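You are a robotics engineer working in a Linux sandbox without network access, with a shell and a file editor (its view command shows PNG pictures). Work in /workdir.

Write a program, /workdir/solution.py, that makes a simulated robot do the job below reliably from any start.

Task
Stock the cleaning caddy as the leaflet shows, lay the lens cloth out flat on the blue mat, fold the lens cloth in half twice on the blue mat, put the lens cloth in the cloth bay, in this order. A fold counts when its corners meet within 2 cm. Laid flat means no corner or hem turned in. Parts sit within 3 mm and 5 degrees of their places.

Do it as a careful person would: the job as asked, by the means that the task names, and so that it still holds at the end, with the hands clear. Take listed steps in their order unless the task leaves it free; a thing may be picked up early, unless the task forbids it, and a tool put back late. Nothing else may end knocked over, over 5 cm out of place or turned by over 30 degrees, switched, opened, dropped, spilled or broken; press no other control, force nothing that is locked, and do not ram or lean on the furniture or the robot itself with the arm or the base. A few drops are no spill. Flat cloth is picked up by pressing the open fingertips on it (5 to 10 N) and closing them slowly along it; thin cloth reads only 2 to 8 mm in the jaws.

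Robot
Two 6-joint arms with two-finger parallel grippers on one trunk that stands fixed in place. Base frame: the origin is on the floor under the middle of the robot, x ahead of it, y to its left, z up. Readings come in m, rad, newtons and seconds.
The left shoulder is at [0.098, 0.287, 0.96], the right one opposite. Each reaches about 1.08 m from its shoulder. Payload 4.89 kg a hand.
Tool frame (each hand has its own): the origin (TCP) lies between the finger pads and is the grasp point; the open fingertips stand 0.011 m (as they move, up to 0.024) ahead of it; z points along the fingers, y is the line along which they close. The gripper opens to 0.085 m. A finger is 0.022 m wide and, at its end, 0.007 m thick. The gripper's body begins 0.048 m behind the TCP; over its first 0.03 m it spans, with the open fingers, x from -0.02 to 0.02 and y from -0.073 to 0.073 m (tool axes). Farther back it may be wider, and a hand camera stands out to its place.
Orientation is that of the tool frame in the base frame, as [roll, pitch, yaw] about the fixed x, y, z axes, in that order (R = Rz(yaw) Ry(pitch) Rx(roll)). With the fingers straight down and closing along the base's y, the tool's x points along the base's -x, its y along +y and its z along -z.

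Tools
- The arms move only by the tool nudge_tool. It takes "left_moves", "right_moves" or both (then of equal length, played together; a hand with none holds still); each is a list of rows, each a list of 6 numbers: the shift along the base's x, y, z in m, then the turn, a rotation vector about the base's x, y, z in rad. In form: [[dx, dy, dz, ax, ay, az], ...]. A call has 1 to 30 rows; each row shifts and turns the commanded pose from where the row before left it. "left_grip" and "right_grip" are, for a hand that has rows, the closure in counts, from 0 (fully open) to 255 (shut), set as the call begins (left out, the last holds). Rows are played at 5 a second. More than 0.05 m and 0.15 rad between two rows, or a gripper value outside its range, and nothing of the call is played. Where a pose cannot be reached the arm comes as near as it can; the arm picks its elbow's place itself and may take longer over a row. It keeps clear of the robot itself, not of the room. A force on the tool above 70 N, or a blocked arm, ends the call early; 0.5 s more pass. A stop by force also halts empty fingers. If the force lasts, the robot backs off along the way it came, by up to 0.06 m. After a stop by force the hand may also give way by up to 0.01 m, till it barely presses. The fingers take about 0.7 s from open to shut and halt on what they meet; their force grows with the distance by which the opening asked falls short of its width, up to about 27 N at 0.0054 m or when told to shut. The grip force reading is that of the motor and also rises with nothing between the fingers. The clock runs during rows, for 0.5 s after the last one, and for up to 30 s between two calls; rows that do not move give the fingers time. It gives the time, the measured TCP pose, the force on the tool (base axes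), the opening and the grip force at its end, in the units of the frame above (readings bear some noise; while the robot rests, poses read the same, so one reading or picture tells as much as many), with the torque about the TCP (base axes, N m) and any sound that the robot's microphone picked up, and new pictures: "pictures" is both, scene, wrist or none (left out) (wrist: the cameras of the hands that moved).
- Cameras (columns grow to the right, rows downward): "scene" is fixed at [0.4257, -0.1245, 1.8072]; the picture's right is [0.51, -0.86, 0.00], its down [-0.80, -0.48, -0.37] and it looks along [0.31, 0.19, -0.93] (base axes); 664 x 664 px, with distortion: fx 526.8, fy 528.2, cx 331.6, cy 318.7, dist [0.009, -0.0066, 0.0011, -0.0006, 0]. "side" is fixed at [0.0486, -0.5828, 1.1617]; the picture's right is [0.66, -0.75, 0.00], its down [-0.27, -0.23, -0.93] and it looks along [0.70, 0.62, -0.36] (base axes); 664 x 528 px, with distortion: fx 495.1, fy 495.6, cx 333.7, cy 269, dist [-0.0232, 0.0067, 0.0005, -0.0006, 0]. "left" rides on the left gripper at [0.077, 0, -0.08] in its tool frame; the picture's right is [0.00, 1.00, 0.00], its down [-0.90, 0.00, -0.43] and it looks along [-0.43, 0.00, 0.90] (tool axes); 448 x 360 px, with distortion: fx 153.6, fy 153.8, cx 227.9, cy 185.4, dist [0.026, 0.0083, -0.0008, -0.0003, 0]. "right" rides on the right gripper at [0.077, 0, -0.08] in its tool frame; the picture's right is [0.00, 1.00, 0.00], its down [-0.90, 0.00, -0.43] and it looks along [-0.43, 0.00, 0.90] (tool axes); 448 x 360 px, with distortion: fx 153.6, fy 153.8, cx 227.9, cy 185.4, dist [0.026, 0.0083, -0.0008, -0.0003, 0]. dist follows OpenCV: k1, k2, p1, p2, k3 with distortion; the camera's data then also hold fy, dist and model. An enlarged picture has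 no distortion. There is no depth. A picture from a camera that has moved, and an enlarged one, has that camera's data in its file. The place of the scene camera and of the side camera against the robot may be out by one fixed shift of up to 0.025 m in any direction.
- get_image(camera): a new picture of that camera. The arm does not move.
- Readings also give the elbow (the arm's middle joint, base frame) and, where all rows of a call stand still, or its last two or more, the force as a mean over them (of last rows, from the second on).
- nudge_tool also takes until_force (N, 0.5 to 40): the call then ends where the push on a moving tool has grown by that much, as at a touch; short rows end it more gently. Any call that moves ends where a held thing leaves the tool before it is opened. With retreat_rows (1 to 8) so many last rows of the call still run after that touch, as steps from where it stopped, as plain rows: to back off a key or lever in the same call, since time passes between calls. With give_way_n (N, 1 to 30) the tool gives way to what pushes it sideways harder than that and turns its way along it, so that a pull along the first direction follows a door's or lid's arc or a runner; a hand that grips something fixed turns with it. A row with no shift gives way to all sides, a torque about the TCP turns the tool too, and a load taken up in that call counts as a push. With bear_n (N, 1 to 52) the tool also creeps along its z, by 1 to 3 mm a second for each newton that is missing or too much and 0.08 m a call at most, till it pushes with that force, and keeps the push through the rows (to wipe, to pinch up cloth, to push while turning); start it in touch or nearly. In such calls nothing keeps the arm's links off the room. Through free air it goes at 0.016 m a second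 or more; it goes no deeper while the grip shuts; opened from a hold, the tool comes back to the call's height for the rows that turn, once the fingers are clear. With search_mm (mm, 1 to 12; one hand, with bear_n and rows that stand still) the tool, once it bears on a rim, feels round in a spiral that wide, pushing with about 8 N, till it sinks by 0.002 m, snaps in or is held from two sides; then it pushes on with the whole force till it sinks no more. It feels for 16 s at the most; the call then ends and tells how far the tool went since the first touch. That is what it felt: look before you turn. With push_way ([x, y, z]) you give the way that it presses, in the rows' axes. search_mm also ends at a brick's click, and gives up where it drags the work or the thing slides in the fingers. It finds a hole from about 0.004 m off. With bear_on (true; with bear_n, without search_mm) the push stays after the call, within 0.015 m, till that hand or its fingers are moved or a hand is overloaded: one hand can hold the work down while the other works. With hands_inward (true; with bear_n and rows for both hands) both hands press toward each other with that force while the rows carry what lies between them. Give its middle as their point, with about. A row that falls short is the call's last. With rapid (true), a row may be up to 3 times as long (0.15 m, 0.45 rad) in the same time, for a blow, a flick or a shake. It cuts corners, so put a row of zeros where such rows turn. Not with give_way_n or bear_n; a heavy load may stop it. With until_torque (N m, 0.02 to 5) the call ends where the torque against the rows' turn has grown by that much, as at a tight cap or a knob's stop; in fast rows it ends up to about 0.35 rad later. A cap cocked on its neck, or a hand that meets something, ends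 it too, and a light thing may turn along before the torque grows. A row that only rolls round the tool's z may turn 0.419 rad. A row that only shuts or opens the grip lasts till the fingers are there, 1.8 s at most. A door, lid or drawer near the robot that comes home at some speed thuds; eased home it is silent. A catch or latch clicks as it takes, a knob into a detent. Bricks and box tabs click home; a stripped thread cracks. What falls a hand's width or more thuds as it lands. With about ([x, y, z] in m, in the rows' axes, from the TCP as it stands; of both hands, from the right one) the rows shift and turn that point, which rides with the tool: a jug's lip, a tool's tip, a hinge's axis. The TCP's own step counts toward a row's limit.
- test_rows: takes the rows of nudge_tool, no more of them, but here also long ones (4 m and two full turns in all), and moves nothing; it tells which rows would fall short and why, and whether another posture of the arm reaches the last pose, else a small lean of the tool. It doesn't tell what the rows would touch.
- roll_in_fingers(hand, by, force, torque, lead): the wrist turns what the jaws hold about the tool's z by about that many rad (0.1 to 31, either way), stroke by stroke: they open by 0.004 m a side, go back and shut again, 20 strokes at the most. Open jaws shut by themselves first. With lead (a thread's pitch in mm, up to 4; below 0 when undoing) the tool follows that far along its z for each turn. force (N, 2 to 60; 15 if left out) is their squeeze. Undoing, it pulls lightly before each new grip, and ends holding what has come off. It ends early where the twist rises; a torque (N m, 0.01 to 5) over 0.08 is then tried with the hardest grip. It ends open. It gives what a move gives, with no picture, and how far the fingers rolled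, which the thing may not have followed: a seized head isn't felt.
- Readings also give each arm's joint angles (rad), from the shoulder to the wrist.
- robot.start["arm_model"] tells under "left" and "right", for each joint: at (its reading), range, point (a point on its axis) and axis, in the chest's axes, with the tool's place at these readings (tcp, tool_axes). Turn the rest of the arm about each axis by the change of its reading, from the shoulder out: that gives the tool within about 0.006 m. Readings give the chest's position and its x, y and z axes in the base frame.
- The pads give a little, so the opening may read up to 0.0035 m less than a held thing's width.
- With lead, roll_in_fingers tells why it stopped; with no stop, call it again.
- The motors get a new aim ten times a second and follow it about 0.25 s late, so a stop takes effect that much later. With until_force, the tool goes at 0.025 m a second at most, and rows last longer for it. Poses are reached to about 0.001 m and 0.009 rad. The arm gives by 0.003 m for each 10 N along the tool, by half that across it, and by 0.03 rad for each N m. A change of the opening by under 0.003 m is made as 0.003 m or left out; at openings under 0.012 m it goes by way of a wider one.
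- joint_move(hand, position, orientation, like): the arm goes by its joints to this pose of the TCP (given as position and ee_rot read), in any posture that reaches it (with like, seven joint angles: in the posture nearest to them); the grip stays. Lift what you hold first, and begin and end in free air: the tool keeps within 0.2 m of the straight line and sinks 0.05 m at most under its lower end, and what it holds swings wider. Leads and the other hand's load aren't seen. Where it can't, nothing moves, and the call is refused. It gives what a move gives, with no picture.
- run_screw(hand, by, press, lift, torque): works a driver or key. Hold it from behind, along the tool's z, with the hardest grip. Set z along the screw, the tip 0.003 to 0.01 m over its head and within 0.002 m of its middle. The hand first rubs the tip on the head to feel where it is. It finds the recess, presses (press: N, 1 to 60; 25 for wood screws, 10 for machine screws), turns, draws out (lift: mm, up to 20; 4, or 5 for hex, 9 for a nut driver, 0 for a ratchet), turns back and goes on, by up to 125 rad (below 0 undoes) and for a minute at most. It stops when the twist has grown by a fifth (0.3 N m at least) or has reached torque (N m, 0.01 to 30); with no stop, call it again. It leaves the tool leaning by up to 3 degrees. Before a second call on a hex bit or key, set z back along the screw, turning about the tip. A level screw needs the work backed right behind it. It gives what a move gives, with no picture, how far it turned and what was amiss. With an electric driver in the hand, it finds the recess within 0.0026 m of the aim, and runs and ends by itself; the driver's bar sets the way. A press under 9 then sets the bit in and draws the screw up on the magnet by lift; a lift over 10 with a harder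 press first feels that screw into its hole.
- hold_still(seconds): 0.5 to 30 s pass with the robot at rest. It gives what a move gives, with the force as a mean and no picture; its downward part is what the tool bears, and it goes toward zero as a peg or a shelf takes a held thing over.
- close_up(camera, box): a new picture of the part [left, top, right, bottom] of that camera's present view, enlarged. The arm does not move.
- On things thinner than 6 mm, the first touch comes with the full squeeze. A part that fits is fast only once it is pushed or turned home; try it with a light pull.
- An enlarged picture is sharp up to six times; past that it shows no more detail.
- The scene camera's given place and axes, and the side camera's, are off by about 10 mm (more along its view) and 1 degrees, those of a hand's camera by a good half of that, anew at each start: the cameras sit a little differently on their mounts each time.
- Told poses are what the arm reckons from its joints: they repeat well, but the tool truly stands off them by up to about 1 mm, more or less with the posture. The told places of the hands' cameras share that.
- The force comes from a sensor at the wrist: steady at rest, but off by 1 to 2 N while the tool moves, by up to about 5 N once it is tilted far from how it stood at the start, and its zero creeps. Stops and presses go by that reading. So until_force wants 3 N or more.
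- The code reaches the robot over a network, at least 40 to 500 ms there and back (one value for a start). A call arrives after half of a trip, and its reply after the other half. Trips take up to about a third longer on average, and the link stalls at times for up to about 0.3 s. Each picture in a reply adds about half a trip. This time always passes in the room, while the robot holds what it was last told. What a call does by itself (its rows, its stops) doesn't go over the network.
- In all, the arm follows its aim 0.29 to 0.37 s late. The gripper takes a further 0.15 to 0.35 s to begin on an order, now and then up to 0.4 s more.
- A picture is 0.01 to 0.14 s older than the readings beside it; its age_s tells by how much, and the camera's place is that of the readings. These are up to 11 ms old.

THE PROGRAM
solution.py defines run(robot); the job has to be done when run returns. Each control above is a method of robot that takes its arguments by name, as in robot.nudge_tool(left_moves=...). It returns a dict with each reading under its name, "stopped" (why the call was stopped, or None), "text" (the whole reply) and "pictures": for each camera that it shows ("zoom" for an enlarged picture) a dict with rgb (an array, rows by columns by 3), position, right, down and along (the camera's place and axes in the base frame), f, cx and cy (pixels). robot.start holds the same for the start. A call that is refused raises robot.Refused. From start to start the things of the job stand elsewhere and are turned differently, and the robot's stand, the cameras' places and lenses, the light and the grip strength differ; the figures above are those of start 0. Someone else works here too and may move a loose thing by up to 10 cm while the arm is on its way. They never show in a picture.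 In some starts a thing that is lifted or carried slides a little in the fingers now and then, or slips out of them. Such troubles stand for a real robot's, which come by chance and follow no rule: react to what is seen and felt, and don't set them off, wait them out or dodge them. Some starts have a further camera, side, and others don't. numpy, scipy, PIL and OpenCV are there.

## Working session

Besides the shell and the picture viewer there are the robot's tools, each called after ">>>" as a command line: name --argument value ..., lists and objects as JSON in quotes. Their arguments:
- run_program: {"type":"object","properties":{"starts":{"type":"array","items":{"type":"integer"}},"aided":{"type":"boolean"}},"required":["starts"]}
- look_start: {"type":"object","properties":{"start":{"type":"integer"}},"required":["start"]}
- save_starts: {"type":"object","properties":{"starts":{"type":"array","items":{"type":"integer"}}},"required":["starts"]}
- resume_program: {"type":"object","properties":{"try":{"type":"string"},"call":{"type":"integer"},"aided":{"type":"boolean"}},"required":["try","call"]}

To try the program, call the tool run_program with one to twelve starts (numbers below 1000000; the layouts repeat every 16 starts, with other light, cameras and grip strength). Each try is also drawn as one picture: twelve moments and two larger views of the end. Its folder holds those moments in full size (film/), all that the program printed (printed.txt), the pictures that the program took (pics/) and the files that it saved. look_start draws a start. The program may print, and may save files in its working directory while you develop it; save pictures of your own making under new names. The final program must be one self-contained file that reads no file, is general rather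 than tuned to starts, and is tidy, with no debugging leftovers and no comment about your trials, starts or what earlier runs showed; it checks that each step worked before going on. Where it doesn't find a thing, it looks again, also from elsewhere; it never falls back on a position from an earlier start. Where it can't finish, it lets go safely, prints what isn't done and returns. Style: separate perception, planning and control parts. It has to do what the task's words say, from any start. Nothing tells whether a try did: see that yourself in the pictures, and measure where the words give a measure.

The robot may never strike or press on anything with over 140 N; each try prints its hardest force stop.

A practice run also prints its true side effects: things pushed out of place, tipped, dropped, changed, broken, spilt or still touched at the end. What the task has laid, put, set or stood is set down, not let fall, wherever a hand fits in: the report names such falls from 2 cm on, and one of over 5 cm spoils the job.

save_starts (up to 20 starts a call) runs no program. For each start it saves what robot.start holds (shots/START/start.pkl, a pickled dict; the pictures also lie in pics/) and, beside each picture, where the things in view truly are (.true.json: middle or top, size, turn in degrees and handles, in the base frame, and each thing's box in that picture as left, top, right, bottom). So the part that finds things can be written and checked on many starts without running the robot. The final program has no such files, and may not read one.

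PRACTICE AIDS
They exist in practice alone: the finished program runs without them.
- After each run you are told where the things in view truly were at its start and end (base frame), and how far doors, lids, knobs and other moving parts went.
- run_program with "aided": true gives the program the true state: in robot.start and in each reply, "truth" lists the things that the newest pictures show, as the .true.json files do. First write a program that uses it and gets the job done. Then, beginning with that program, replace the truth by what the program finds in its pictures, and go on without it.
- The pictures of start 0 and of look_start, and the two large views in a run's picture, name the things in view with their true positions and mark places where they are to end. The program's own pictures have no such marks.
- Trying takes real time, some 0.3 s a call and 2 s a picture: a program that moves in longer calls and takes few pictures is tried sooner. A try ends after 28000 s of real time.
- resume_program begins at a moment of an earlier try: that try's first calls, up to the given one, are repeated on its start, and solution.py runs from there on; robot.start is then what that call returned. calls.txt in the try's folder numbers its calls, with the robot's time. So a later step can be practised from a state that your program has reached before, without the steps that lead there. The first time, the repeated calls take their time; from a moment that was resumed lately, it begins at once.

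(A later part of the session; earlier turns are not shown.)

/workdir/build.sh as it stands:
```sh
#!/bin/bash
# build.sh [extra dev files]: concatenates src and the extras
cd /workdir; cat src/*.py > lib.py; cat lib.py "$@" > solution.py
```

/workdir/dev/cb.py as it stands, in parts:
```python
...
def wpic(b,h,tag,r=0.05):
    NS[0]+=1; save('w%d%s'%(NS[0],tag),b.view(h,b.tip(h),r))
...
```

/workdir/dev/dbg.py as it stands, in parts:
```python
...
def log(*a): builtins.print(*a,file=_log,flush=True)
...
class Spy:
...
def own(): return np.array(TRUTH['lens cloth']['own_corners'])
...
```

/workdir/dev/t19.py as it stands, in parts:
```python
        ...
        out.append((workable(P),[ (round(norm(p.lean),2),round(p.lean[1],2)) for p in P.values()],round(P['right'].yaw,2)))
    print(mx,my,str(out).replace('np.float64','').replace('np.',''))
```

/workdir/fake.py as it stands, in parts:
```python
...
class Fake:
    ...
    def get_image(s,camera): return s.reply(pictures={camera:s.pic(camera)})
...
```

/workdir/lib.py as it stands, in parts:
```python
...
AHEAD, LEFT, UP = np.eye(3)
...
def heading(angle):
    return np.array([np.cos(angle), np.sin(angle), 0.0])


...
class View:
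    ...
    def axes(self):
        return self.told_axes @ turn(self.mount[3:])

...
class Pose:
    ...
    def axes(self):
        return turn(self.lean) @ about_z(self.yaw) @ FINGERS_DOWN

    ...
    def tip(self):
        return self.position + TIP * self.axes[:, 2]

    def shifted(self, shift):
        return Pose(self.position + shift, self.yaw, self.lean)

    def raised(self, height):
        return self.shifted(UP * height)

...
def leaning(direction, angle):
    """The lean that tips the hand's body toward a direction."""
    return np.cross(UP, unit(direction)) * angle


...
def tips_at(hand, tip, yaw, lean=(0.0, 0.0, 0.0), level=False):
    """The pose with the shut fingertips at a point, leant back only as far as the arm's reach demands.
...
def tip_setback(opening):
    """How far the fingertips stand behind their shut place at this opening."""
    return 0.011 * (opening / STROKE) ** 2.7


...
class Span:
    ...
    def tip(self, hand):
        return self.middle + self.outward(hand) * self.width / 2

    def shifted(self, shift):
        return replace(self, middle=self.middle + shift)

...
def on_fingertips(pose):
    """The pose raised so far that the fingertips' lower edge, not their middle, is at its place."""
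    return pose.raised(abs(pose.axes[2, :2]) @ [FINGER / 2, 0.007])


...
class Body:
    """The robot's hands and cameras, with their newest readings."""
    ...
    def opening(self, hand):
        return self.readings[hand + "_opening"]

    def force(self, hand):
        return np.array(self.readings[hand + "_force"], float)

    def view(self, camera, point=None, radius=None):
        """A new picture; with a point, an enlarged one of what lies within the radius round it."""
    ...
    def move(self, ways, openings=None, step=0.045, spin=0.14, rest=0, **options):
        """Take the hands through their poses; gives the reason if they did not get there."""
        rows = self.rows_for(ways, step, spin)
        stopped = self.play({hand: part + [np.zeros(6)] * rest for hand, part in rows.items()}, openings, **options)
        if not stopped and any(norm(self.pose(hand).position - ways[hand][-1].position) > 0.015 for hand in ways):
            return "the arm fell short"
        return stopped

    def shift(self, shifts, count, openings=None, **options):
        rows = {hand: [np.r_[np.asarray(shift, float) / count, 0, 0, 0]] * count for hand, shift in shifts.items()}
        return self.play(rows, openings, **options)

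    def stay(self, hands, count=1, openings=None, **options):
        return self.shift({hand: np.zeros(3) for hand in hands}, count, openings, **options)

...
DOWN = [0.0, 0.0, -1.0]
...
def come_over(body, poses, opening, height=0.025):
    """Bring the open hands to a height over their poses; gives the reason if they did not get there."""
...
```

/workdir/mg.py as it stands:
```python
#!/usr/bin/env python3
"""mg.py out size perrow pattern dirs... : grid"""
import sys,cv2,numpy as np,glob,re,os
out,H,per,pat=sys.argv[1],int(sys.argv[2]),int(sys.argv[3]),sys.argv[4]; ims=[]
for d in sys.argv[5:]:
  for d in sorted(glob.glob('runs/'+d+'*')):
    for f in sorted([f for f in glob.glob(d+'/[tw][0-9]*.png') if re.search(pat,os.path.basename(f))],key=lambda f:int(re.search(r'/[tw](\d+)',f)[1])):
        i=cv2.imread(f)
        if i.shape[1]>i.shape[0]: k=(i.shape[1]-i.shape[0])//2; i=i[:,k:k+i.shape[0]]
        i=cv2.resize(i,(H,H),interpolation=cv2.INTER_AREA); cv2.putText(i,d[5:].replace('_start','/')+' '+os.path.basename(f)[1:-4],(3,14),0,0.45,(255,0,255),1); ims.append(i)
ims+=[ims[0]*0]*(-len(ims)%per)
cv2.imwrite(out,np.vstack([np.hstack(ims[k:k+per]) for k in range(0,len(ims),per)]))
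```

```bash
cd /workdir; for n in 1 17 33 49 14 30 46 2 18 34 62 12; do echo == $n; grep -E '^GAP (f1|f2|hang)|VARIANT|^PINCH| r1 | x |overhang|seen|TROUB|taut|stopped|  down|  shut' runs/041_start$n/log.txt | awk '/VARIANT/{v++} v<2' | sed -e 's/array//g; s/np.float64//g; s/chords.*size/size/' | cut -c1-150; done; python3 mg.py v/a.png 190 10 '^t.*(f1|f2|r1|x).png' 041
```

```text
== 1
[44 63] x spread 0.313 open 0.35 size [0.226 0.248] flat False
PINCH [0.0023] Al[10  9 -8]
PINCH [0.0019] Br[ -1  -3 -11]
taut 0.279 [0.0019, 0.0019]
[92 160] r1 spread 0.946 open 1.0 size [0.302 0.313] flat True
GAP r1   D-A (-297  12  -1) C-B (-298  11   1)
PINCH [0.0023, 0.0023] Dl[ 0 14 -1] Cr[ -1 -11   1]
   seen left A landed [-9.  0. -2.] err [9. 4. 2.]
   seen right B landed [-6.  0. -2.] err [-4.  2.  2.]
GAP f1   D-A (  7  -1  -1) C-B (  1  -2   7)
   overhang [0.01   0.0123] near err [[5.0, 0.0, 6.0], [-2.0, 1.0, 7.0]] far err [[-1.0, -2.0, 5.0], [-2.0, 0.0, -2.0]]
PINCH [0.0023, 0.0023] Ar[-17 -15   9] Dr[-15 -20   9]
PINCH [0.0023, 0.0023] Ar[  1 -16  17] Br[ 19 -15 -18] Cr[ 24 -20 -18] Dr[  0 -21  13]
GAP f2   rel B: C (  5  -6   1) D (  8  -3  14) A ( 10   1  15) zB 1 max xy 10 xyz 18
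VARIANT {'kyaw': (-2.3, 2.3), 'kpsi': (0, 0), 'kpitch': 0.12, 'kt': 0.2, 'kspl': (0.1, 0.1), 'kw': 0.08, 'ka': (0.017, 0.02), 'kb': (0.015, 0.018), 'k
   down [(-8.1), (-9.3)] [([-0.3,  0.1,  0.5]), ([0.4, 0.2, 0.1])]
   shut [(4.1), (4.0)] [([ 1.3, -4.1,  3.3]), ([1.3, 1.6, 4.6])]
PINCH [0.0027, 0.0034] Ar[ 11 -11  14] Br[ 12 -10 -21] Cr[ 13 -14  -4] Dr[ 9 -9  7]
PINCH [0.0027, 0.0034] Ar[  6 -12  17] Cr[ 13 -14  -1] Dr[  7 -10  10]
GAP hang rel B: C (-46 -127 119) D (-52 -123 130) A (-53 -125 137) zB 61 max xy 136 xyz 193
PINCH [0.0027, 0.0034] Ar[  9 -12  15] Cr[ 12 -14  -4] Dr[  8 -10   8]
GAP f2   rel B: C ( 93 -149   0) D ( 80 -153  11) A ( 82 -156  18) zB 1 max xy 176 xyz 177
== 17
[44 63] x spread 0.312 open 0.35 size [0.225 0.247] flat False
PINCH [0.002] Al[ 14   4 -10]
PINCH [0.002] Br[-6 -2 -7]
taut 0.290 [0.002, 0.002]
[88 163] r1 spread 0.945 open 1.0 size [0.305 0.31 ] flat True
GAP r1   D-A (-290  21   1) C-B (-299  16   2)
PINCH [0.002, 0.002] Dl[ 1 14 -1] Cr[ -2 -12   5]
   seen left A landed [ -5.   6. -14.] err [-1.  4. 14.]
   seen right B landed [-11.   5.   0.] err [-2.  2. -0.]
GAP f1   D-A ( -3   0   9) C-B ( -3  -8   8)
   overhang [0.0133 0.0161] near err [[1.0, -2.0, 7.0], [-2.0, -2.0, 16.0]] far err [[-2.0, 9.0, -5.0], [-5.0, 1.0, 3.0]]
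PINCH [0.0024, 0.0024] Ar[-14  -9   9] Dr[-16 -13  11]
PINCH [0.0024, 0.0024] Ar[  2 -11  17] Br[ 27 -20 -18] Cr[ 26 -31 -12] Dr[  3 -15  17]
GAP f2   rel B: C ( -2 -13   7) D (  3   4  12) A (  1   6  13) zB 1 max xy 19 xyz 20
VARIANT {}
   down [(-4.5), (-5.7)] [([ 0.1, -0.5,  3.2]), ([0.1, 0.7, 1.6])]
   shut [(8.1), (3.7)] [([ 0.8, -3.2,  5.9]), ([-0.8,  0. ,  6.3])]
PINCH [0.0015, 0.0036] Ar[18 -3 11] Br[ 17 -10 -19] Cr[15 -4  8] Dr[18 -4 12]
PINCH [0.0015, 0.0036] Ar[ 9 -4 20] Cr[ 8 -4 15] Dr[ 8 -4 20]
GAP hang D-A ( -1   0   0) C-B (-54  34 192)
PINCH [0.0015, 0.0036] Ar[19 -2 11] Cr[16 -3  8] Dr[19 -3 12]
GAP f2   rel B: C ( 64  15  15) D ( 67  30  16) A ( 68  30  22) zB 1 max xy 74 xyz 78
== 33
[44 69] x spread 0.312 open 0.35 size [0.225 0.248] flat False
PINCH [0.002] Al[9 7 6]
PINCH [0.0015] Br[  4   2 -12]
taut 0.285 [0.002, 0.0015]
[84 153] r1 spread 0.925 open 0.97 size [0.299 0.314] flat True
GAP r1   D-A (-289   5  -9) C-B (-301  -1  -3)
PINCH [0.0024, 0.0024] Dl[ 0 17 -2] Cr[  1 -14   0]
   seen left A landed [-7. -0. -5.] err [2. 2. 5.]
   seen right B landed [-4.  3. -0.] err [-6.  3.  0.]
GAP f1   D-A ( -1  -4   2) C-B ( -2  -3  -1)
   overhang [0.0117 0.0139] near err [[1.0, -0.0, 6.0], [-0.0, -4.0, 8.0]] far err [[-5.0, 2.0, 4.0], [-7.0, -1.0, 3.0]]
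PINCH [0.0024, 0.0024] Ar[-13 -13   8] Dr[-18 -11  13]
PINCH [0.0024, 0.0024] Ar[  2 -15  15] Br[ 26 -18 -18] Cr[ 27 -26 -18] Dr[  4 -13  19]
GAP f2   rel B: C (  1  -9   0) D ( 10   9  10) A (  3   7  14) zB 1 max xy 20 xyz 22
VARIANT {'kyaw': (-2.3, 2.3), 'kpsi': (0, 0), 'kpitch': 0.12, 'kt': 0.2, 'kspl': (0.1, 0.1), 'kw': 0.065, 'ka': (0.012, 0.015), 'kb': (0.011, 0.014), 
   down [(-7.4), (-6.6)] [([ 0.4, -0.1, -0.8]), ([-0.1, -0.5, -0.6])]
   shut [(3.4), (2.7)] [([-1.4,  0.6,  3.5]), ([-0.8, -1.4,  4.6])]
PINCH [0.0015, 0.0032] Ar[ 2 -1 26] Br[  7  -4 -20] Cr[  8 -10   3] Dr[ 2 -1  8]
PINCH [0.0015, 0.0032] Ar[-5  0 25] Cr[ 7 -9  5] Dr[ 1 -1  8]
GAP hang D-A (  6  -1 -17) C-B (  6 -150 137)
PINCH [0.0015, 0.0032] Ar[ 0 -1 26] Cr[ 8 -9  3] Dr[ 2 -1  7]
GAP f2   rel B: C (124 -145   4) D (122 -136   8) A (116 -139  24) zB 1 max xy 191 xyz 191
== 49
[44 61] x spread 0.315 open 0.35 size [0.227 0.248] flat False
PINCH [0.0021] Al[ 7 15 -5]
PINCH [0.0015] Br[-2  0 -2]
   [82 133] stopped: stopped in row 9 (left hand): the held thing left the tool; the commanded pose is now the measured o
follow stopped in row 9 (left hand): the held thing left the tool; 
[92 160] x spread 0.406 open 0.45 size [0.16  0.339] flat False
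[95 161] x spread 0.406 open 0.45 size [0.16  0.339] flat False
[98 163] x spread 0.406 open 0.45 size [0.16  0.338] flat False
[101 165] x spread 0.406 open 0.45 size [0.16  0.339] flat False
[104 166] x spread 0.406 open 0.45 size [0.16  0.338] flat False
[107 168] x spread 0.406 open 0.45 size [0.16  0.338] flat False
[110 170] x spread 0.406 open 0.45 size [0.16  0.339] flat False
[113 171] x spread 0.406 open 0.45 size [0.16  0.338] flat False
TROUBLE the lens cloth does not lie flat
== 14
[45 61] x spread 0.312 open 0.35 size [0.216 0.256] flat False
PINCH [0.0019] Al[ 3 13 -7]
PINCH [0.0016] Br[ 8  2 -4]
taut 0.291 [0.0019, 0.0016]
[101 181] r1 spread 0.945 open 0.99 size [0.301 0.315] flat True
GAP r1   D-A (-299   0   0) C-B (-291  -3   1)
PINCH [0.0026, 0.0026] Dl[ 0 11  0] Cr[  0 -14   0]
   seen left A landed [-7.  2.  1.] err [ 5.  3. -1.]
   seen right B landed [-7.  3.  8.] err [-0.  2. -8.]
GAP f1   D-A (  8  -2  -5) C-B (  3   5   6)
   overhang [0.0086 0.0114] near err [[5.0, 1.0, 1.0], [-3.0, 3.0, 6.0]] far err [[-0.0, 5.0, 4.0], [-3.0, 0.0, -2.0]]
PINCH [0.0019, 0.0026] Ar[-13 -16   8] Dr[-12 -21   8]
PINCH [0.0019, 0.0026] Ar[  0 -17  14] Br[ 20 -22 -17] Cr[ 23 -25 -14] Dr[  0 -22  10]
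GAP f2   rel B: C (  3  -5   1) D (  5   4  11) A (  5   8  11) zB 1 max xy 13 xyz 17
VARIANT {'kpsi': (0.35, 0.0), 'kw': 0.06, 'kb': (0.02, 0.022)}
   down [(-6.3), (-2.0)] [([ 0.1, -0.5,  0.4]), ([-1. ,  0. ,  5.3])]
   shut [(11.8), (6.3)] [([-2.1, -3.4,  6.2]), ([0.8, 2.2, 6.5])]
PINCH [0.0038, 0.0032] Ar[24  0 25] Br[ 17 -20 -16] Cr[23 -2  4] Dr[11 -1 23]
PINCH [0.0038, 0.0029] Ar[ 5 -9 34] Cr[16 -5 16] Dr[-4 -8 24]
GAP hang rel B: C (-70 -84 123) D (-90 -87 131) A (-81 -88 141) zB 72 max xy 125 xyz 185
PINCH [0.0038, 0.0029] Bl[-38 -15 -13] Ar[23 -7 25] Cr[22 -3  4] Dr[11 -8 22]
GAP f2   rel B: C ( 65 -96   6) D ( 60 -107  19) A ( 60 -110  21) zB 1 max xy 125 xyz 127
== 30
[45 63] x spread 0.311 open 0.35 size [0.226 0.247] flat False
PINCH [0.002] Al[  4  15 -12]
PINCH [0.0015] Br[-1 -1 -7]
   [84 146] stopped: stopped in row 9 (left hand): the held thing left the tool; the commanded pose is now the measured o
taut 0.279 [0.0, 0.0015]
[93 171] x spread 0.477 open 0.52 size [0.181 0.39 ] flat False
PINCH [0.0027] Ar[ 54  -4 -16] Cr[57 15  5]
[107 195] x spread 0.238 open 0.28 size [0.117 0.282] flat False
PINCH [0.0025] Bl[-17   8   2]
[119 224] x spread 0.395 open 0.44 size [0.155 0.383] flat False
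PINCH [0.0013] Dr[ -9 -13  -9]
   [128 246] stopped: stopped in row 6 (right hand): the held thing left the tool; the commanded pose is now the measured 
[136 265] x spread 0.392 open 0.44 size [0.136 0.393] flat False
PINCH [0.002] Bl[-3 13 -1]
[148 292] x spread 0.446 open 0.48 size [0.173 0.373] flat False
PINCH [0.0013] Dr[-11 -11  -8]
   [156 308] stopped: stopped in row 16 (right hand): the held thing left the tool; the commanded pose is now the measured
follow stopped in row 16 (right hand): the held thing left the tool
[165 331] x spread 0.495 open 0.55 size [0.208 0.352] flat False
PINCH [0.0025] Ar[-32  -3 -10] Cr[-40  25 -17]
TROUBLE time
== 46
   [24 42] stopped: stopped in row 4 (left hand): the held thing left the tool; the commanded pose is now the measured o
[45 76] x spread 0.315 open 0.35 size [0.227 0.248] flat False
PINCH [0.0022] Al[12  6 -7]
PINCH [0.0022] Br[0 0 3]
taut 0.292 [0.0014, 0.0022]
[85 172] r1 spread 0.945 open 1.0 size [0.304 0.312] flat True
GAP r1   D-A (-297  16  -4) C-B (-300  11   6)
PINCH [0.0025, 0.0025] Dl[ 1 12  1] Cr[ -1 -11   6]
   seen left A landed [-7.  0. -2.] err [6. 5. 2.]
   seen right B landed [-8.  2. 10.] err [ -1.   1. -10.]
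GAP f1   D-A (  8  -3   4) C-B (  0  -4   3)
   overhang [0.0099 0.0142] near err [[1.0, 0.0, 9.0], [-7.0, 3.0, 5.0]] far err [[-2.0, 4.0, -2.0], [-2.0, 8.0, -5.0]]
PINCH [0.0029, 0.0025] Ar[-17 -13  10] Dr[-11 -24   6]
PINCH [0.0029, 0.0025] Ar[  0 -14  17] Br[ 23 -21 -16] Cr[ 18 -28 -17] Dr[ -3 -26  10]
GAP f2   rel B: C ( -4  -8  -3) D (  8  -3  23) A (  9   5  15) zB 4 max xy 18 xyz 29
VARIANT {'kpsi': (0.2, 0.2), 'kw': 0.045, 'kb': (0.015, 0.016)}
   down [(-1.0), (-2.5)] [([0.1, 0. , 0.4]), ([-2.3, -1. ,  7.3])]
   shut [(5.2), (6.3)] [([-2. , -3.1,  5.9]), ([1.9, 4. , 5.3])]
PINCH [0.0025, 0.0036] Ar[21 -3 11] Br[  8 -14 -16] Cr[11 -1 -4] Dr[19 -7 23]
PINCH [0.0025, 0.0036] Ar[11 -5 21] Cr[11 -2  4] Dr[  2 -10  30]
GAP hang D-A ( -9  -5   9) C-B (-46  27 177)
PINCH [0.0025, 0.0036] Ar[22 -2 11] Br[-42 -28  -5] Cr[12 -1 -4] Dr[21 -7 23]
GAP f2   rel B: C ( 54  18   0) D ( 61   9  29) A ( 64  16  18) zB 1 max xy 66 xyz 68
== 2
[40 52] x spread 0.315 open 0.35 size [0.225 0.249] flat False
PINCH [0.0021] Al[  1  10 -21]
PINCH [0.0021] Br[-2 -1  1]
taut 0.277 [0.0021, 0.0021]
[92 160] r1 spread 0.949 open 1.0 size [0.301 0.315] flat True
GAP r1   D-A (-298 -14   0) C-B (-300 -15  -2)
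PINCH [0.0023, 0.0023] Dl[-1 11 -1] Cr[  0 -14  -1]
   seen left A landed [-4.  2. -1.] err [3. 3. 1.]
   seen right B landed [-2.  7.  1.] err [-4.  4. -1.]
GAP f1   D-A (  4   5  12) C-B (  0  -3  -1)
   overhang [0.0063 0.0088] near err [[3.0, 5.0, 14.0], [-1.0, -0.0, 2.0]] far err [[-2.0, -4.0, 2.0], [-2.0, -1.0, 3.0]]
PINCH [0.0023, 0.0023] Ar[-12 -21   7] Dr[-11 -19   7]
PINCH [0.0023, 0.0023] Ar[ -3 -22  10] Br[ 17 -14 -18] Cr[ 20 -22 -18] Dr[ -2 -20   8]
GAP f2   rel B: C (  2  -9   0) D ( 12  -3  12) A (-15 -13   9) zB 1 max xy 29 xyz 29
VARIANT {}
   down [(-4.2), (-4.3)] [([0.5, 1. , 3.8]), ([-0.9, -0.4,  4.7])]
   shut [(5.3), (5.8)] [([-0.7, -4.4,  7.1]), ([1.8, 6.8, 6.2])]
PINCH [0.0037, 0.0032] Ar[ 5 -2 26] Br[  7 -13 -18] Cr[ 9 -2  9] Dr[22 -1 10]
PINCH [0.0037, 0.0032] Ar[-7 -7 25] Cr[ 5 -4 11] Dr[14 -5 20]
GAP hang rel B: C (-67 -89 126) D (-58 -90 135) A (-79 -92 140) zB 65 max xy 121 xyz 185
PINCH [0.0037, 0.0032] Bl[-41   0 -12] Ar[ 9 -5 24] Cr[11 -2  7] Dr[24 -2  8]
GAP f2   rel B: C ( 52 -126   0) D ( 66 -120  11) A ( 47 -137  18) zB 1 max xy 145 xyz 146
== 18
[40 55] x spread 0.311 open 0.35 size [0.225 0.248] flat False
PINCH [0.0023] Al[10  8  8]
PINCH [0.002] Br[0 0 0]
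taut 0.289 [0.0023, 0.002]
[88 160] r1 spread 0.940 open 1.0 size [0.303 0.316] flat True
GAP r1   D-A (-294   6 -18) C-B (-301   1   0)
PINCH [0.0023, 0.0023] Dl[ 1 17  2] Cr[  0 -12  -1]
   seen left A landed [-11.   3. -12.] err [ 3.  3. 12.]
   seen right B landed [-11.  -1.   5.] err [-2.  3. -5.]
GAP f1   D-A (  1  -2   7) C-B ( -1  -1   0)
   overhang [0.0127 0.0184] near err [[2.0, -2.0, 14.0], [1.0, -0.0, 7.0]] far err [[-4.0, -2.0, -0.0], [-5.0, -3.0, -0.0]]
PINCH [0.0029, 0.0029] Ar[-16 -14  10] Dr[-21 -13  14]
PINCH [0.0029, 0.0029] Ar[ -2 -16  16] Br[ 28 -15 -14] Cr[ 27 -21  -9] Dr[  0 -17  20]
GAP f2   rel B: C (  0  -9  -2) D ( 13   2  11) A (  4   1  18) zB 3 max xy 17 xyz 23
VARIANT {'kbear': 3}
   down [(-1.9), (-2.3)] [([-0.5,  0.6,  0.4]), ([-0.1, -0.1, -0.6])]
   shut [(8.8), (9.8)] [([-1. , -3.3,  2.1]), ([1.5, 5.4, 3.5])]
PINCH [0.0093, 0.0029] Ar[17 -2  8] Br[  9 -11 -24] Cr[ 10 -19 -26] Dr[23 -2  2]
PINCH [0.0093, 0.0029] Ar[11 -4 16] Dr[20 -3 14]
GAP hang D-A (  9   1  -2) C-B ( 41 -29  15)
PINCH [0.0093, 0.0023] Cl[-42   2 -11] Ar[18 -2  6] Dr[24 -2  0]
GAP f2   rel B: C ( 27 -21   0) D ( 90 -145   8) A ( 82 -145  15) zB 1 max xy 171 xyz 171
== 34
[40 52] x spread 0.315 open 0.35 size [0.226 0.248] flat False
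PINCH [0.0023] Al[7 6 7]
PINCH [0.0021] Br[0 0 4]
taut 0.290 [0.0023, 0.0021]
[80 135] r1 spread 0.938 open 1.0 size [0.303 0.313] flat True
GAP r1   D-A (-294   3 -16) C-B (-299  -4  -2)
PINCH [0.0023, 0.0023] Dl[ 0 12 -1] Cr[  0 -12   2]
   seen left A landed [-7.  2. -6.] err [4. 2. 6.]
   seen right B landed [-9.  3.  8.] err [ 0.  1. -8.]
GAP f1   D-A (  6  -6   2) C-B (  4  -4  -2)
   overhang [0.0093 0.0153] near err [[1.0, -7.0, 8.0], [-5.0, -1.0, 6.0]] far err [[1.0, -6.0, -5.0], [-3.0, -2.0, -3.0]]
PINCH [0.0032, 0.0028] Ar[-15  -8  10] Dr[-12 -15   9]
PINCH [0.0032, 0.0028] Ar[ -1 -11  16] Br[ 23 -13 -14] Cr[ 27 -22 -14] Dr[ -2 -17  10]
GAP f2   rel B: C (  5  -6   2) D ( 10   4  16) A ( 11   8  15) zB 1 max xy 15 xyz 20
VARIANT {'kpsi': (0.3, 0.1), 'kw': 0.06, 'kb': (0.015, 0.018), 'kbear': 9, 'kt': 0.3}
   down [(-6.7), (-6.1)] [([-1.9,  2.8,  7. ]), ([-1.6, -1.5,  9. ])]
   shut [(8.8), (5.9)] [([-0.5, -1.7,  9.7]), ([2.4, 3.2, 9.8])]
PINCH [0.0039, 0.0028] Ar[25  0 11] Br[  9 -13 -18] Cr[ 18 -12 -18] Dr[19 -1 10]
PINCH [0.0039, 0.0028] Ar[22 -3 16] Dr[16 -3 14]
GAP hang rel B: C (  6   0   4) D (-37 -105 143) A (-31 -105 145) zB 49 max xy 113 xyz 182
PINCH [0.0044, 0.0028] Cl[-57  -3 -12] Ar[26 -2  8] Dr[19 -2  7]
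GAP f2   rel B: C ( 17  -1   0) D ( 93 -117   8) A ( 96 -115  16) zB 1 max xy 150 xyz 151
== 62
[45 64] x spread 0.314 open 0.35 size [0.226 0.248] flat False
PINCH [0.0015] Al[  1   1 -22]
   [69 121] stopped: stopped in row 9 (left hand): the held thing left the tool; the commanded pose is now the measured o
[75 129] x spread 0.462 open 0.51 size [0.257 0.282] flat False
PINCH [0.0024] Al[-13   8   8]
[88 161] x spread 0.390 open 0.43 size [0.195 0.292] flat False
PINCH [0.0024] Cl[ -8 -14   8]
[102 191] x spread 0.376 open 0.43 size [0.157 0.342] flat False
PINCH [0.0029] Ar[  0 -38  10]
[118 223] x spread 0.471 open 0.52 size [0.21  0.394] flat False
   [124 236] stopped: stopped in row 2 (right hand): the held thing left the tool; the commanded pose is now the measured 
PINCH [0.0] Br[-28 -40 -18] Dr[-24  20 -11]
[131 244] x spread 0.474 open 0.53 size [0.212 0.395] flat False
PINCH [0.002] Br[-26 -42 -19] Dr[-23  17  10]
[145 272] r1 spread 0.716 open 0.77 size [0.264 0.296] flat False
GAP r1   D-A (212  18   5) C-B (270  12   0)
PINCH [0.002, 0.0024] Bl[ -7  -1 -13] Ar[  0 -27  20]
[163 303] r1 spread 0.894 open 0.94 size [0.296 0.309] flat False
GAP r1   D-A (263  44  -7) C-B (292  24   6)
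PINCH [0.002, 0.0024] Bl[-1  0 -2] Ar[ -6 -28   7]
[181 338] r1 spread 0.883 open 0.93 size [0.297 0.301] flat False
GAP r1   D-A (270  26 -15) C-B (277  19   6)
TROUBLE time
== 12
[44 65] x spread 0.313 open 0.35 size [0.225 0.247] flat False
PINCH [0.002] Al[  9   5 -11]
PINCH [0.002] Br[1 0 0]
taut 0.290 [0.002, 0.002]
[84 152] r1 spread 0.944 open 1.0 size [0.304 0.31 ] flat True
GAP r1   D-A (-293   3   0) C-B (-300   3   2)
PINCH [0.0023, 0.002] Dl[ 0 14  1] Cr[  0 -10   7]
   seen left A landed [-13.  -1.  -5.] err [7. 6. 5.]
   seen right B landed [-9. -3.  3.] err [-3.  3. -3.]
GAP f1   D-A (  5   0   3) C-B ( -5  -5   4)
   overhang [0.0132 0.0167] near err [[5.0, 3.0, 8.0], [-0.0, 3.0, 5.0]] far err [[-0.0, 5.0, -5.0], [-5.0, 0.0, -1.0]]
PINCH [0.0023, 0.0023] Ar[-19 -17  11] Dr[-17 -21  11]
PINCH [0.0023, 0.0023] Ar[  1 -19  21] Br[ 28 -18 -14] Cr[ 29 -22 -11] Dr[  1 -22  16]
GAP f2   rel B: C (  1  -5   3) D ( -1  -2  15) A (  0  -1  17) zB 4 max xy 5 xyz 17
VARIANT {'kyaw': (-1.5707963267948966, 1.5707963267948966), 'kpsi': (0, 0), 'kw': 0.055, 'ka': (0.018, 0.02), 'kb': (0.018, 0.022), 'kt': 0.0, 'kspl':
   down [(-1.1), (-0.8)] [([-2.7,  8.2,  7.7]), ([ 1.9, -6.1,  6.1])]
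   shut [(6.0), (5.9)] [([-0.6,  7.1,  5. ]), ([-1.7, -6. ,  6.6])]
PINCH [0.0032, 0.006] Ar[  0 -18  11] Br[ 18 -18 -17] Cr[  0 -18   0] Dr[  0 -14   8]
PINCH [0.0032, 0.006] Ar[  0 -18  11] Cr[  0 -18   0] Dr[  0 -14   8]
GAP hang D-A (  0   4  -3) C-B (-46 -129 146)
PINCH [0.0032, 0.006] Ar[  3 -19  11] Cr[  3 -18   0] Dr[  3 -14   8]
GAP f2   rel B: C (120 -131   7) D (123 -128   3) A (121 -135  14) zB 1 max xy 181 xyz 182
```

View /workdir/v/a.png

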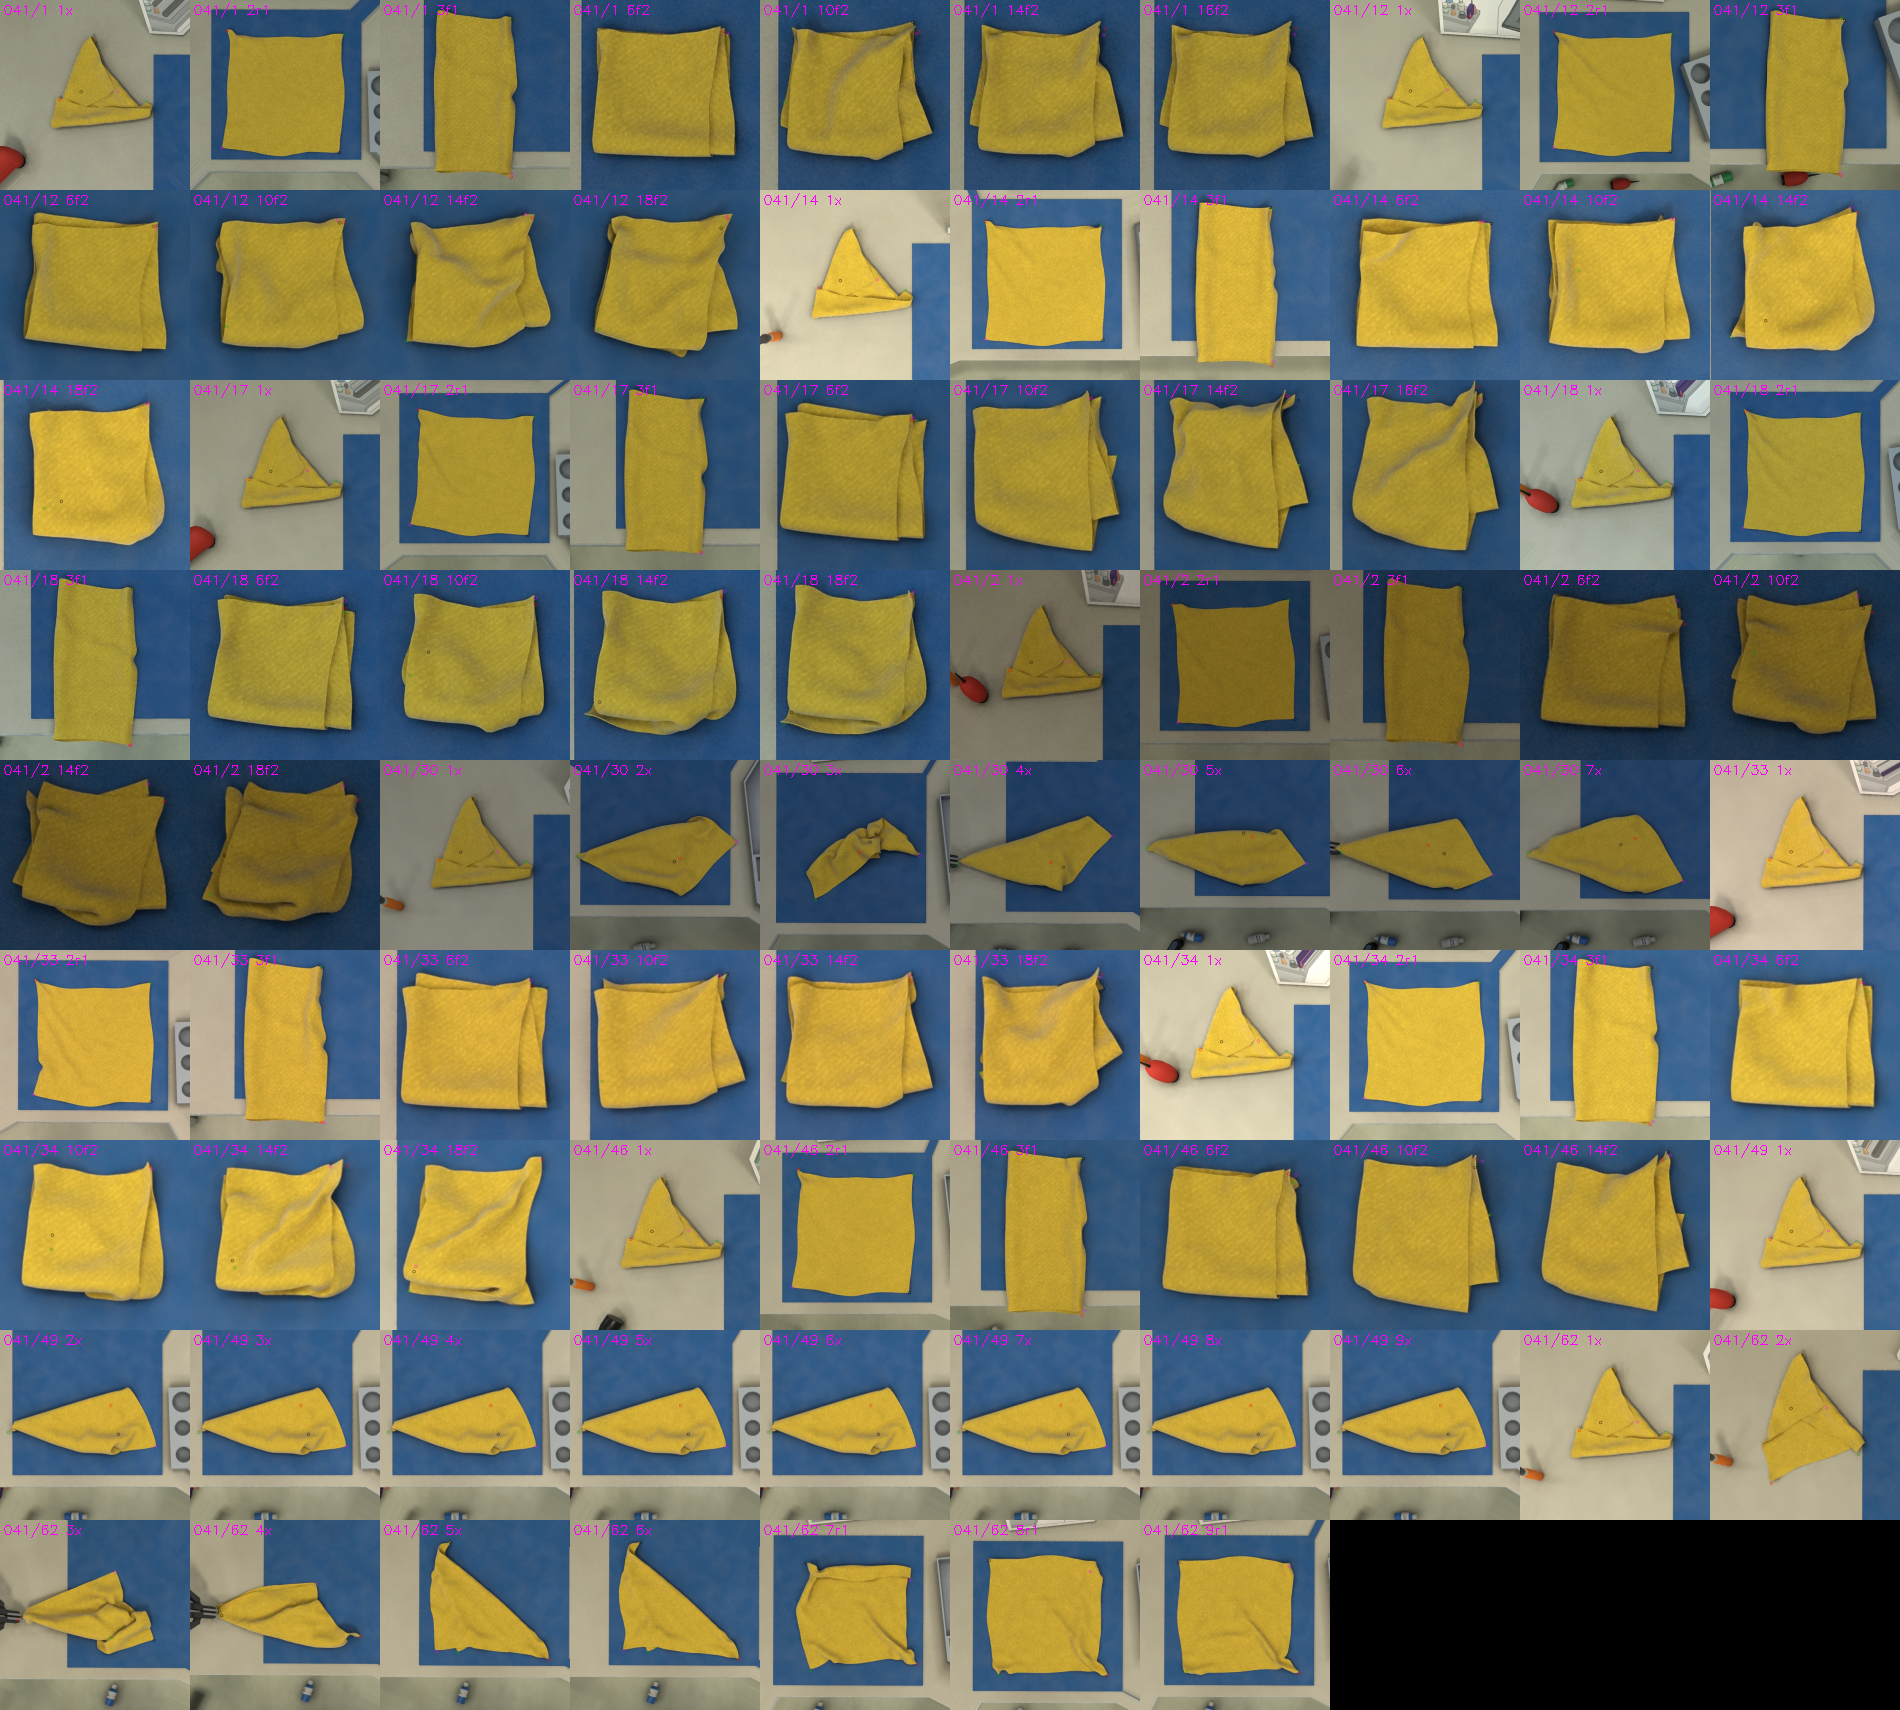

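```bash
cd /workdir && ls dev; grep -n -o -E "bear_n=[A-Za-z0-9\[\]']+|bear=[0-9]+|F=[0-9]+|force=[0-9]+" dev/e*.py | sort | uniq -c | head -50; for n in 1 17 14 30 46 2 49; do echo == $n; grep -E '^GAP (f2|hang)|VARIANT' runs/040_start$n/log.txt | cut -c1-130; done; grep -h -E '^GAP (f2|hang)|VARIANT' runs/039*/log.txt | cut -c1-130 | head -60
```

```text
base.py
cb.py
cc.py
cf.py
cg.py
ch.py
ci.py
cj.py
ck.py
ck2.py
dbg.py
e1.py
e10.py
e11.py
e12.py
e13.py
e14.py
e15.py
e16.py
e17.py
e18.py
e19.py
e2.py
e20.py
e21.py
e22.py
e23.py
e24.py
e25.py
e26.py
e27.py
e28.py
e29.py
e3.py
e30.py
e31.py
e32.py
e33.py
e34.py
e4.py
e5.py
e6.py
e7.py
e8.py
e9.py
show1.py
t1.py
t10.py
t11.py
t12.py
t13.py
t14.py
t15.py
t16.py
t17.py
t18.py
t19.py
t2.py
t20.py
t21.py
t22.py
t3.py
t4.py
t5.py
t6.py
t7.py
t8.py
t9.py
views.py
      1 dev/e11.py:8:force=3
      1 dev/e16.py:4:force=7
      1 dev/e16.py:7:F=4
      1 dev/e19.py:16:force=7
      1 dev/e19.py:25:force=4
      1 dev/e19.py:77:force=3
      1 dev/e2.py:8:force=4
      1 dev/e28.py:2:F=2
      1 dev/e30.py:1:F=7
      1 dev/e31.py:1:F=7
      1 dev/e31.py:4:F=7
      1 dev/e31.py:5:F=5
      1 dev/e34.py:1:bear=3
      1 dev/e34.py:1:bear=9
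      2 dev/e34.py:3:bear=4
      1 dev/e9.py:21:force=4
      1 dev/e9.py:3:force=7
== 1
GAP f2   rel B: C (  5  -8   1) D (  9  -1   7) A ( 10  -5  14) zB 1 max xy 11 xyz 18
VARIANT {}
GAP hang rel B: C ( 16 -21  22) D ( 21  -2  20) A ( 29  -6  24) zB 65 max xy 30 xyz 38
GAP f2   rel B: C ( -9 -27   0) D (-12 -10   6) A (-13 -14  12) zB 1 max xy 28 xyz 28
VARIANT {'th': 1.0, 'ins': 0.035, 'w3': 0.035, 'dz3': -0.001}
GAP hang rel B: C ( -3 -16   1) D ( 13 -12  26) A ( 19 -24  35) zB 52 max xy 31 xyz 46
GAP f2   rel B: C (  6 -16   0) D ( -9 -17   6) A ( -8 -22  12) zB 1 max xy 23 xyz 26
VARIANT {'ins': 0.042, 'w3': 0.05, 'dz3': -0.001}
GAP hang rel B: C (  2  -8 -12) D ( 18 -13  12) A ( 25 -20  18) zB 112 max xy 32 xyz 40
GAP f2   rel B: C ( 12 -12   0) D ( -6 -15   7) A ( -6 -18  12) zB 1 max xy 19 xyz 22
== 17
GAP f2   rel B: C (  1 -12  -4) D (  7  -3  12) A (  4  -5  16) zB 5 max xy 12 xyz 21
VARIANT {'dz3': -0.002}
GAP hang rel B: C ( -1  -7  -5) D ( 24   8 -13) A ( 28   0  -4) zB 99 max xy 30 xyz 30
GAP f2   rel B: C (  0 -24   0) D (  8  -9   6) A (  4 -13  12) zB 1 max xy 24 xyz 24
VARIANT {'slice': 0.013, 'dz3': -0.001}
GAP hang rel B: C ( -3 -23   3) D ( 17 -12   1) A ( 23 -16  10) zB 94 max xy 28 xyz 30
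GAP f2   rel B: C ( -9 -32  -3) D ( -4 -19   6) A (-10 -23  10) zB 4 max xy 33 xyz 33
VARIANT {'lift3': 0.012, 'dz3': -0.001, 'ins': 0.035}
GAP hang rel B: C (-27 -29  40) D ( -4 -21  34) A ( 16 -22  41) zB 73 max xy 44 xyz 56
== 14
GAP f2   rel B: C (  2   0   1) D (  6   7   7) A (  3  -2  13) zB 1 max xy 9 xyz 13
VARIANT {'ins': 0.042, 'w3': 0.05, 'dz3': -0.001}
GAP hang rel B: C (  2  -2  -8) D ( 15  -1  15) A ( 17 -10  19) zB 60 max xy 20 xyz 32
GAP f2   rel B: C ( -5  -9   0) D (-15  -9   6) A (-19 -16  10) zB 4 max xy 25 xyz 27
VARIANT {}
GAP hang rel B: C (  1  -8  -8) D ( 11 -12  16) A ( 13 -15  20) zB 44 max xy 20 xyz 31
GAP f2   rel B: C (  8  -5   1) D (  4  -4   9) A ( -2 -13  13) zB 1 max xy 13 xyz 18
VARIANT {'th': 1.0, 'ins': 0.035, 'w3': 0.035, 'dz3': -0.001}
== 30
GAP f2   rel B: C (  6   0   2) D (  3   0  11) A (  5  -4  20) zB 1 max xy 6 xyz 21
VARIANT {'slice': 0.013, 'dz3': -0.001}
GAP hang rel B: C ( -9  -9  17) D ( 17  -7  18) A ( 26 -12  19) zB 58 max xy 35 xyz 35
GAP f2   rel B: C (-19 -19  -5) D ( -8  -9   2) A ( -7 -14   8) zB 6 max xy 27 xyz 27
VARIANT {'th': 0.6, 'ins': 0.025, 'w3': 0.045, 'dz3': -0.001}
GAP hang rel B: C (  8  16  -8) D ( 14   7  10) A ( 23 -30  50) zB 61 max xy 48 xyz 76
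GAP f2   rel B: C ( 20  21   0) D (  2   5   8) A (-40 -36   6) zB 2 max xy 83 xyz 83
VARIANT {'ins': 0.042, 'w3': 0.05, 'dz3': -0.001}
GAP f2   rel B: C ( 21  22  -1) D (  6   4   8) A (-38 -43   1) zB 2 max xy 88 xyz 88
== 46
GAP f2   rel B: C (  0  -3   6) D (  5   1  12) A (  5   2  20) zB 1 max xy 7 xyz 21
VARIANT {'lift3': 0.012, 'dz3': -0.001, 'ins': 0.035}
GAP hang rel B: C ( -2 -13  14) D ( 11 -11  13) A ( 19 -16  19) zB 66 max xy 25 xyz 31
GAP f2   rel B: C (  3 -18   5) D ( -2 -23  10) A ( -5 -29  16) zB 1 max xy 29 xyz 33
VARIANT {'ins': 0.042, 'w3': 0.05, 'dz3': -0.001}
GAP hang rel B: C (  8 -28  20) D ( 17 -23  23) A ( 42 -52  42) zB 64 max xy 67 xyz 79
GAP f2   rel B: C ( -7 -27   2) D ( -6 -25   3) A (-19 -55   8) zB 4 max xy 58 xyz 59
VARIANT {'slice': 0.013, 'dz3': -0.001}
== 2
GAP f2   rel B: C (  3  -8   0) D ( 12   5  14) A (  7   4  19) zB 1 max xy 16 xyz 23
VARIANT {'th': 1.0, 'ins': 0.035, 'w3': 0.035, 'dz3': -0.001}
GAP hang rel B: C (  7  -5  -2) D ( 31  -8  26) A ( 31   8  33) zB 50 max xy 32 xyz 46
GAP f2   rel B: C (  8  -7   4) D ( -8  -5  15) A (-10   6  11) zB 1 max xy 22 xyz 23
VARIANT {'slice': 0.013, 'dz3': -0.001}
GAP hang rel B: C ( -3  33 -39) D ( 16  25 -18) A ( 28 -26  52) zB 66 max xy 67 xyz 113
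GAP f2   rel B: C ( 19  45  -2) D ( 33  27  -2) A (-20 -26   5) zB 3 max xy 81 xyz 81
VARIANT {'th': 0.6, 'ins': 0.025, 'w3': 0.045, 'dz3': -0.001}
GAP f2   rel B: C ( 22  48   0) D ( 46  43   1) A ( -2 -17   2) zB 1 max xy 77 xyz 77
== 49
GAP f2   rel B: C (-46 -91   0) D (-56 -129   0) A (-58  -3   0) zB 1 max xy 141 xyz 141
GAP f2   rel B: C (-46 -91   0) D (-56 -129   0) A (-58  -3   0) zB 1 max xy 141 xyz 141
GAP f2   rel B: C ( -2 -17   0) D (  6  -5  17) A (-14 -11  29) zB 1 max xy 21 xyz 34
GAP hang rel B: C ( 12 -23  14) D ( 31 -32  25) A ( 38 -45  40) zB 56 max xy 59 xyz 71
GAP f2   rel B: C ( -8 -13   9) D (-24 -32   8) A (-35 -42  21) zB 1 max xy 55 xyz 59
GAP hang rel B: C (  5   1   4) D ( 26 -35  25) A ( 31 -56  51) zB 61 max xy 64 xyz 82
GAP f2   rel B: C ( -2  11   5) D (-25 -33   9) A (-46 -53  12) zB 1 max xy 78 xyz 78
GAP f2   rel B: C (  3 -10   0) D ( 10  -2  10) A (  9  -1  14) zB 1 max xy 11 xyz 18
GAP hang rel B: C (-12 -19  28) D ( 21  -9  22) A ( 25 -11  27) zB 59 max xy 38 xyz 38
GAP f2   rel B: C (-36 -25   0) D (-15  -7   4) A (-15  -6   9) zB 9 max xy 44 xyz 44
GAP hang rel B: C (-18   1  21) D ( 20   0  13) A ( 21 -14  28) zB 64 max xy 42 xyz 42
GAP f2   rel B: C (-32  -9  -7) D ( -9   2   1) A (-20 -17   9) zB 8 max xy 33 xyz 34
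GAP f2   rel B: C (  3  -8   6) D ( 10  -8  13) A ( 12  -5  18) zB 1 max xy 13 xyz 22
GAP hang rel B: C (  3  -9  -2) D ( 21   4  10) A ( 35  -9  14) zB 60 max xy 36 xyz 39
GAP f2   rel B: C (  1 -11   6) D ( -6   9   5) A ( -7  -8  11) zB 2 max xy 21 xyz 21
GAP hang rel B: C (  7  -6  -4) D ( 12  -8  23) A ( 21 -27  35) zB 50 max xy 34 xyz 49
GAP f2   rel B: C ( -1 -17   6) D (  9 -14  15) A (  8  -8  17) zB 1 max xy 17 xyz 22
GAP hang rel B: C (  3 -21   8) D ( 13 -10  -1) A ( 16  -7   4) zB 90 max xy 21 xyz 23
GAP f2   rel B: C ( -9 -19   6) D (  2  -8  10) A ( -2  -6  15) zB 2 max xy 21 xyz 22
GAP hang rel B: C ( 12 -41  27) D ( 20 -33  23) A ( 26 -34  30) zB 64 max xy 43 xyz 52
GAP f2   rel B: C (-23 -36  -3) D (-20 -32   0) A (-25 -32   5) zB 10 max xy 43 xyz 43
```

```bash
cd /workdir && for n in 1 34 12 14; do grep -E ' f2 ' runs/041_start$n/log.txt | head -1 | cut -c1-60; done; sed -n 120,140p runs/041_start1/calls.txt | cut -c1-150
cat > dev/e35.py <<'E'
def rel(b,tag):
    b.robot.get_image(camera='right'); T=own(); t=b.tip('right')
    log(tag,'open %.4f tipz %.1f'%(b.opening('right'),(t[2]-0.742)*1000),*['ABCD'[j]+str(np.round((T[j]-t)*1000).astype(int)) for j in range(4)],b.force('right'))
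def ktest(b,tau=0.785,a=0.021,bb=0.021,w=0.085,F=10,steps=(0,),psi=0.0,pitch=0.0,dh=None,rows=2,rebear=0):
    T=own(); P=np.array([T[:,0].max()-a,T[:,1].min()+bb,0.742]); yaw=np.pi/2+tau if tau<1.2 else tau-np.pi/2
    def pose(w):
        ps=psi if dh is None else min(0.35,dh/max(w,1e-3))
        return on_fingertips(tips_at('right',P,yaw,leaning(-heading(tau),ps)+leaning(heading(tau-np.pi/2),pitch)))
    p=pose(w); p=p.raised(abs(p.axes[2,1])*w/2)
    come_over(b,{'right':p},w,0.03); rel(b,'before')
    b.move({'right':[p.raised(0.004-tip_setback(w))]},{'right':w},step=0.02,until_force=10)
    b.stay(['right'],6,bear_n=F,push_way=DOWN); rel(b,'down  ')
    for s in steps:
        if dh is not None:
            now=b.pose('right'); q=pose(max(s,0.012)); q=q.shifted(now.tip-q.tip)
            b.move({'right':[q]},{'right':s},bear_n=F,push_way=DOWN,rest=rows-1)
        else: b.stay(['right'],rows,{'right':s},bear_n=F,push_way=DOWN)
        if rebear and s: b.stay(['right'],rebear,bear_n=F,push_way=DOWN)
        rel(b,'%.3f '%s)
    wpic(b,'right','shut')
    b.shift({'right':UP*0.02},2); rel(b,'LIFT2 '); wpic(b,'right','lift')
    b.shift({'right':UP*0.07-AHEAD*0.03},4); b.stay(['right'],2); rel(b,'LIFT9 ')
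def run(robot):
    k=int(open('/tmp/kcount').read()); open('/tmp/kcount','w').write(str(k+1)); o=eval(open('/tmp/kvars').read())[k]
    robot=Spy(robot); b=Body(robot); b.view('scene'); log('VARIANT',k,o); ktest(b,**o)
E
cat > /tmp/kvars <<'E'
[dict(), dict(steps=(0.07,0.055,0.04,0.025,0.012,0),rebear=2), dict(F=22,steps=(0.06,0.04,0.02,0),rebear=2),
 dict(tau=np.pi/2,a=0.026,bb=0.02,w=0.055,psi=0.1,F=25), dict(tau=np.pi/2,a=0.026,bb=0.02,w=0.055,dh=0.004,F=12,steps=(0.04,0.028,0.016,0),rebear=2),
 dict(a=0.03,bb=0.03,w=0.045,F=30)]
E
echo 0 > /tmp/kcount; ./build.sh dev/dbg.py dev/cb.py dev/ck.py dev/e35.py
```

```text
[133 229] f2 spread 0.247 open 0.27 chords [0.143 0.143 0.14
[122 211] f2 spread 0.247 open 0.28 chords [0.134 0.148 0.13
[125 224] f2 spread 0.243 open 0.27 chords [0.144 0.139 0.14
[142 247] f2 spread 0.245 open 0.27 chords [0.14  0.144 0.14
120 210.8 s nudge_tool
121 212.4 s nudge_tool
122 213.6 s nudge_tool
123 213.8 s get_image
124 214.0 s close_up
125 218.0 s nudge_tool
126 219.6 s nudge_tool
127 219.8 s get_image
128 222.0 s nudge_tool
129 223.6 s nudge_tool
130 225.0 s nudge_tool
131 229.0 s nudge_tool
132 229.2 s get_image
133 229.5 s close_up
134 233.9 s nudge_tool
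135 235.3 s nudge_tool
136 237.4 s nudge_tool
137 239.0 s nudge_tool
138 239.2 s close_up
139 244.3 s nudge_tool
140 245.5 s nudge_tool
```

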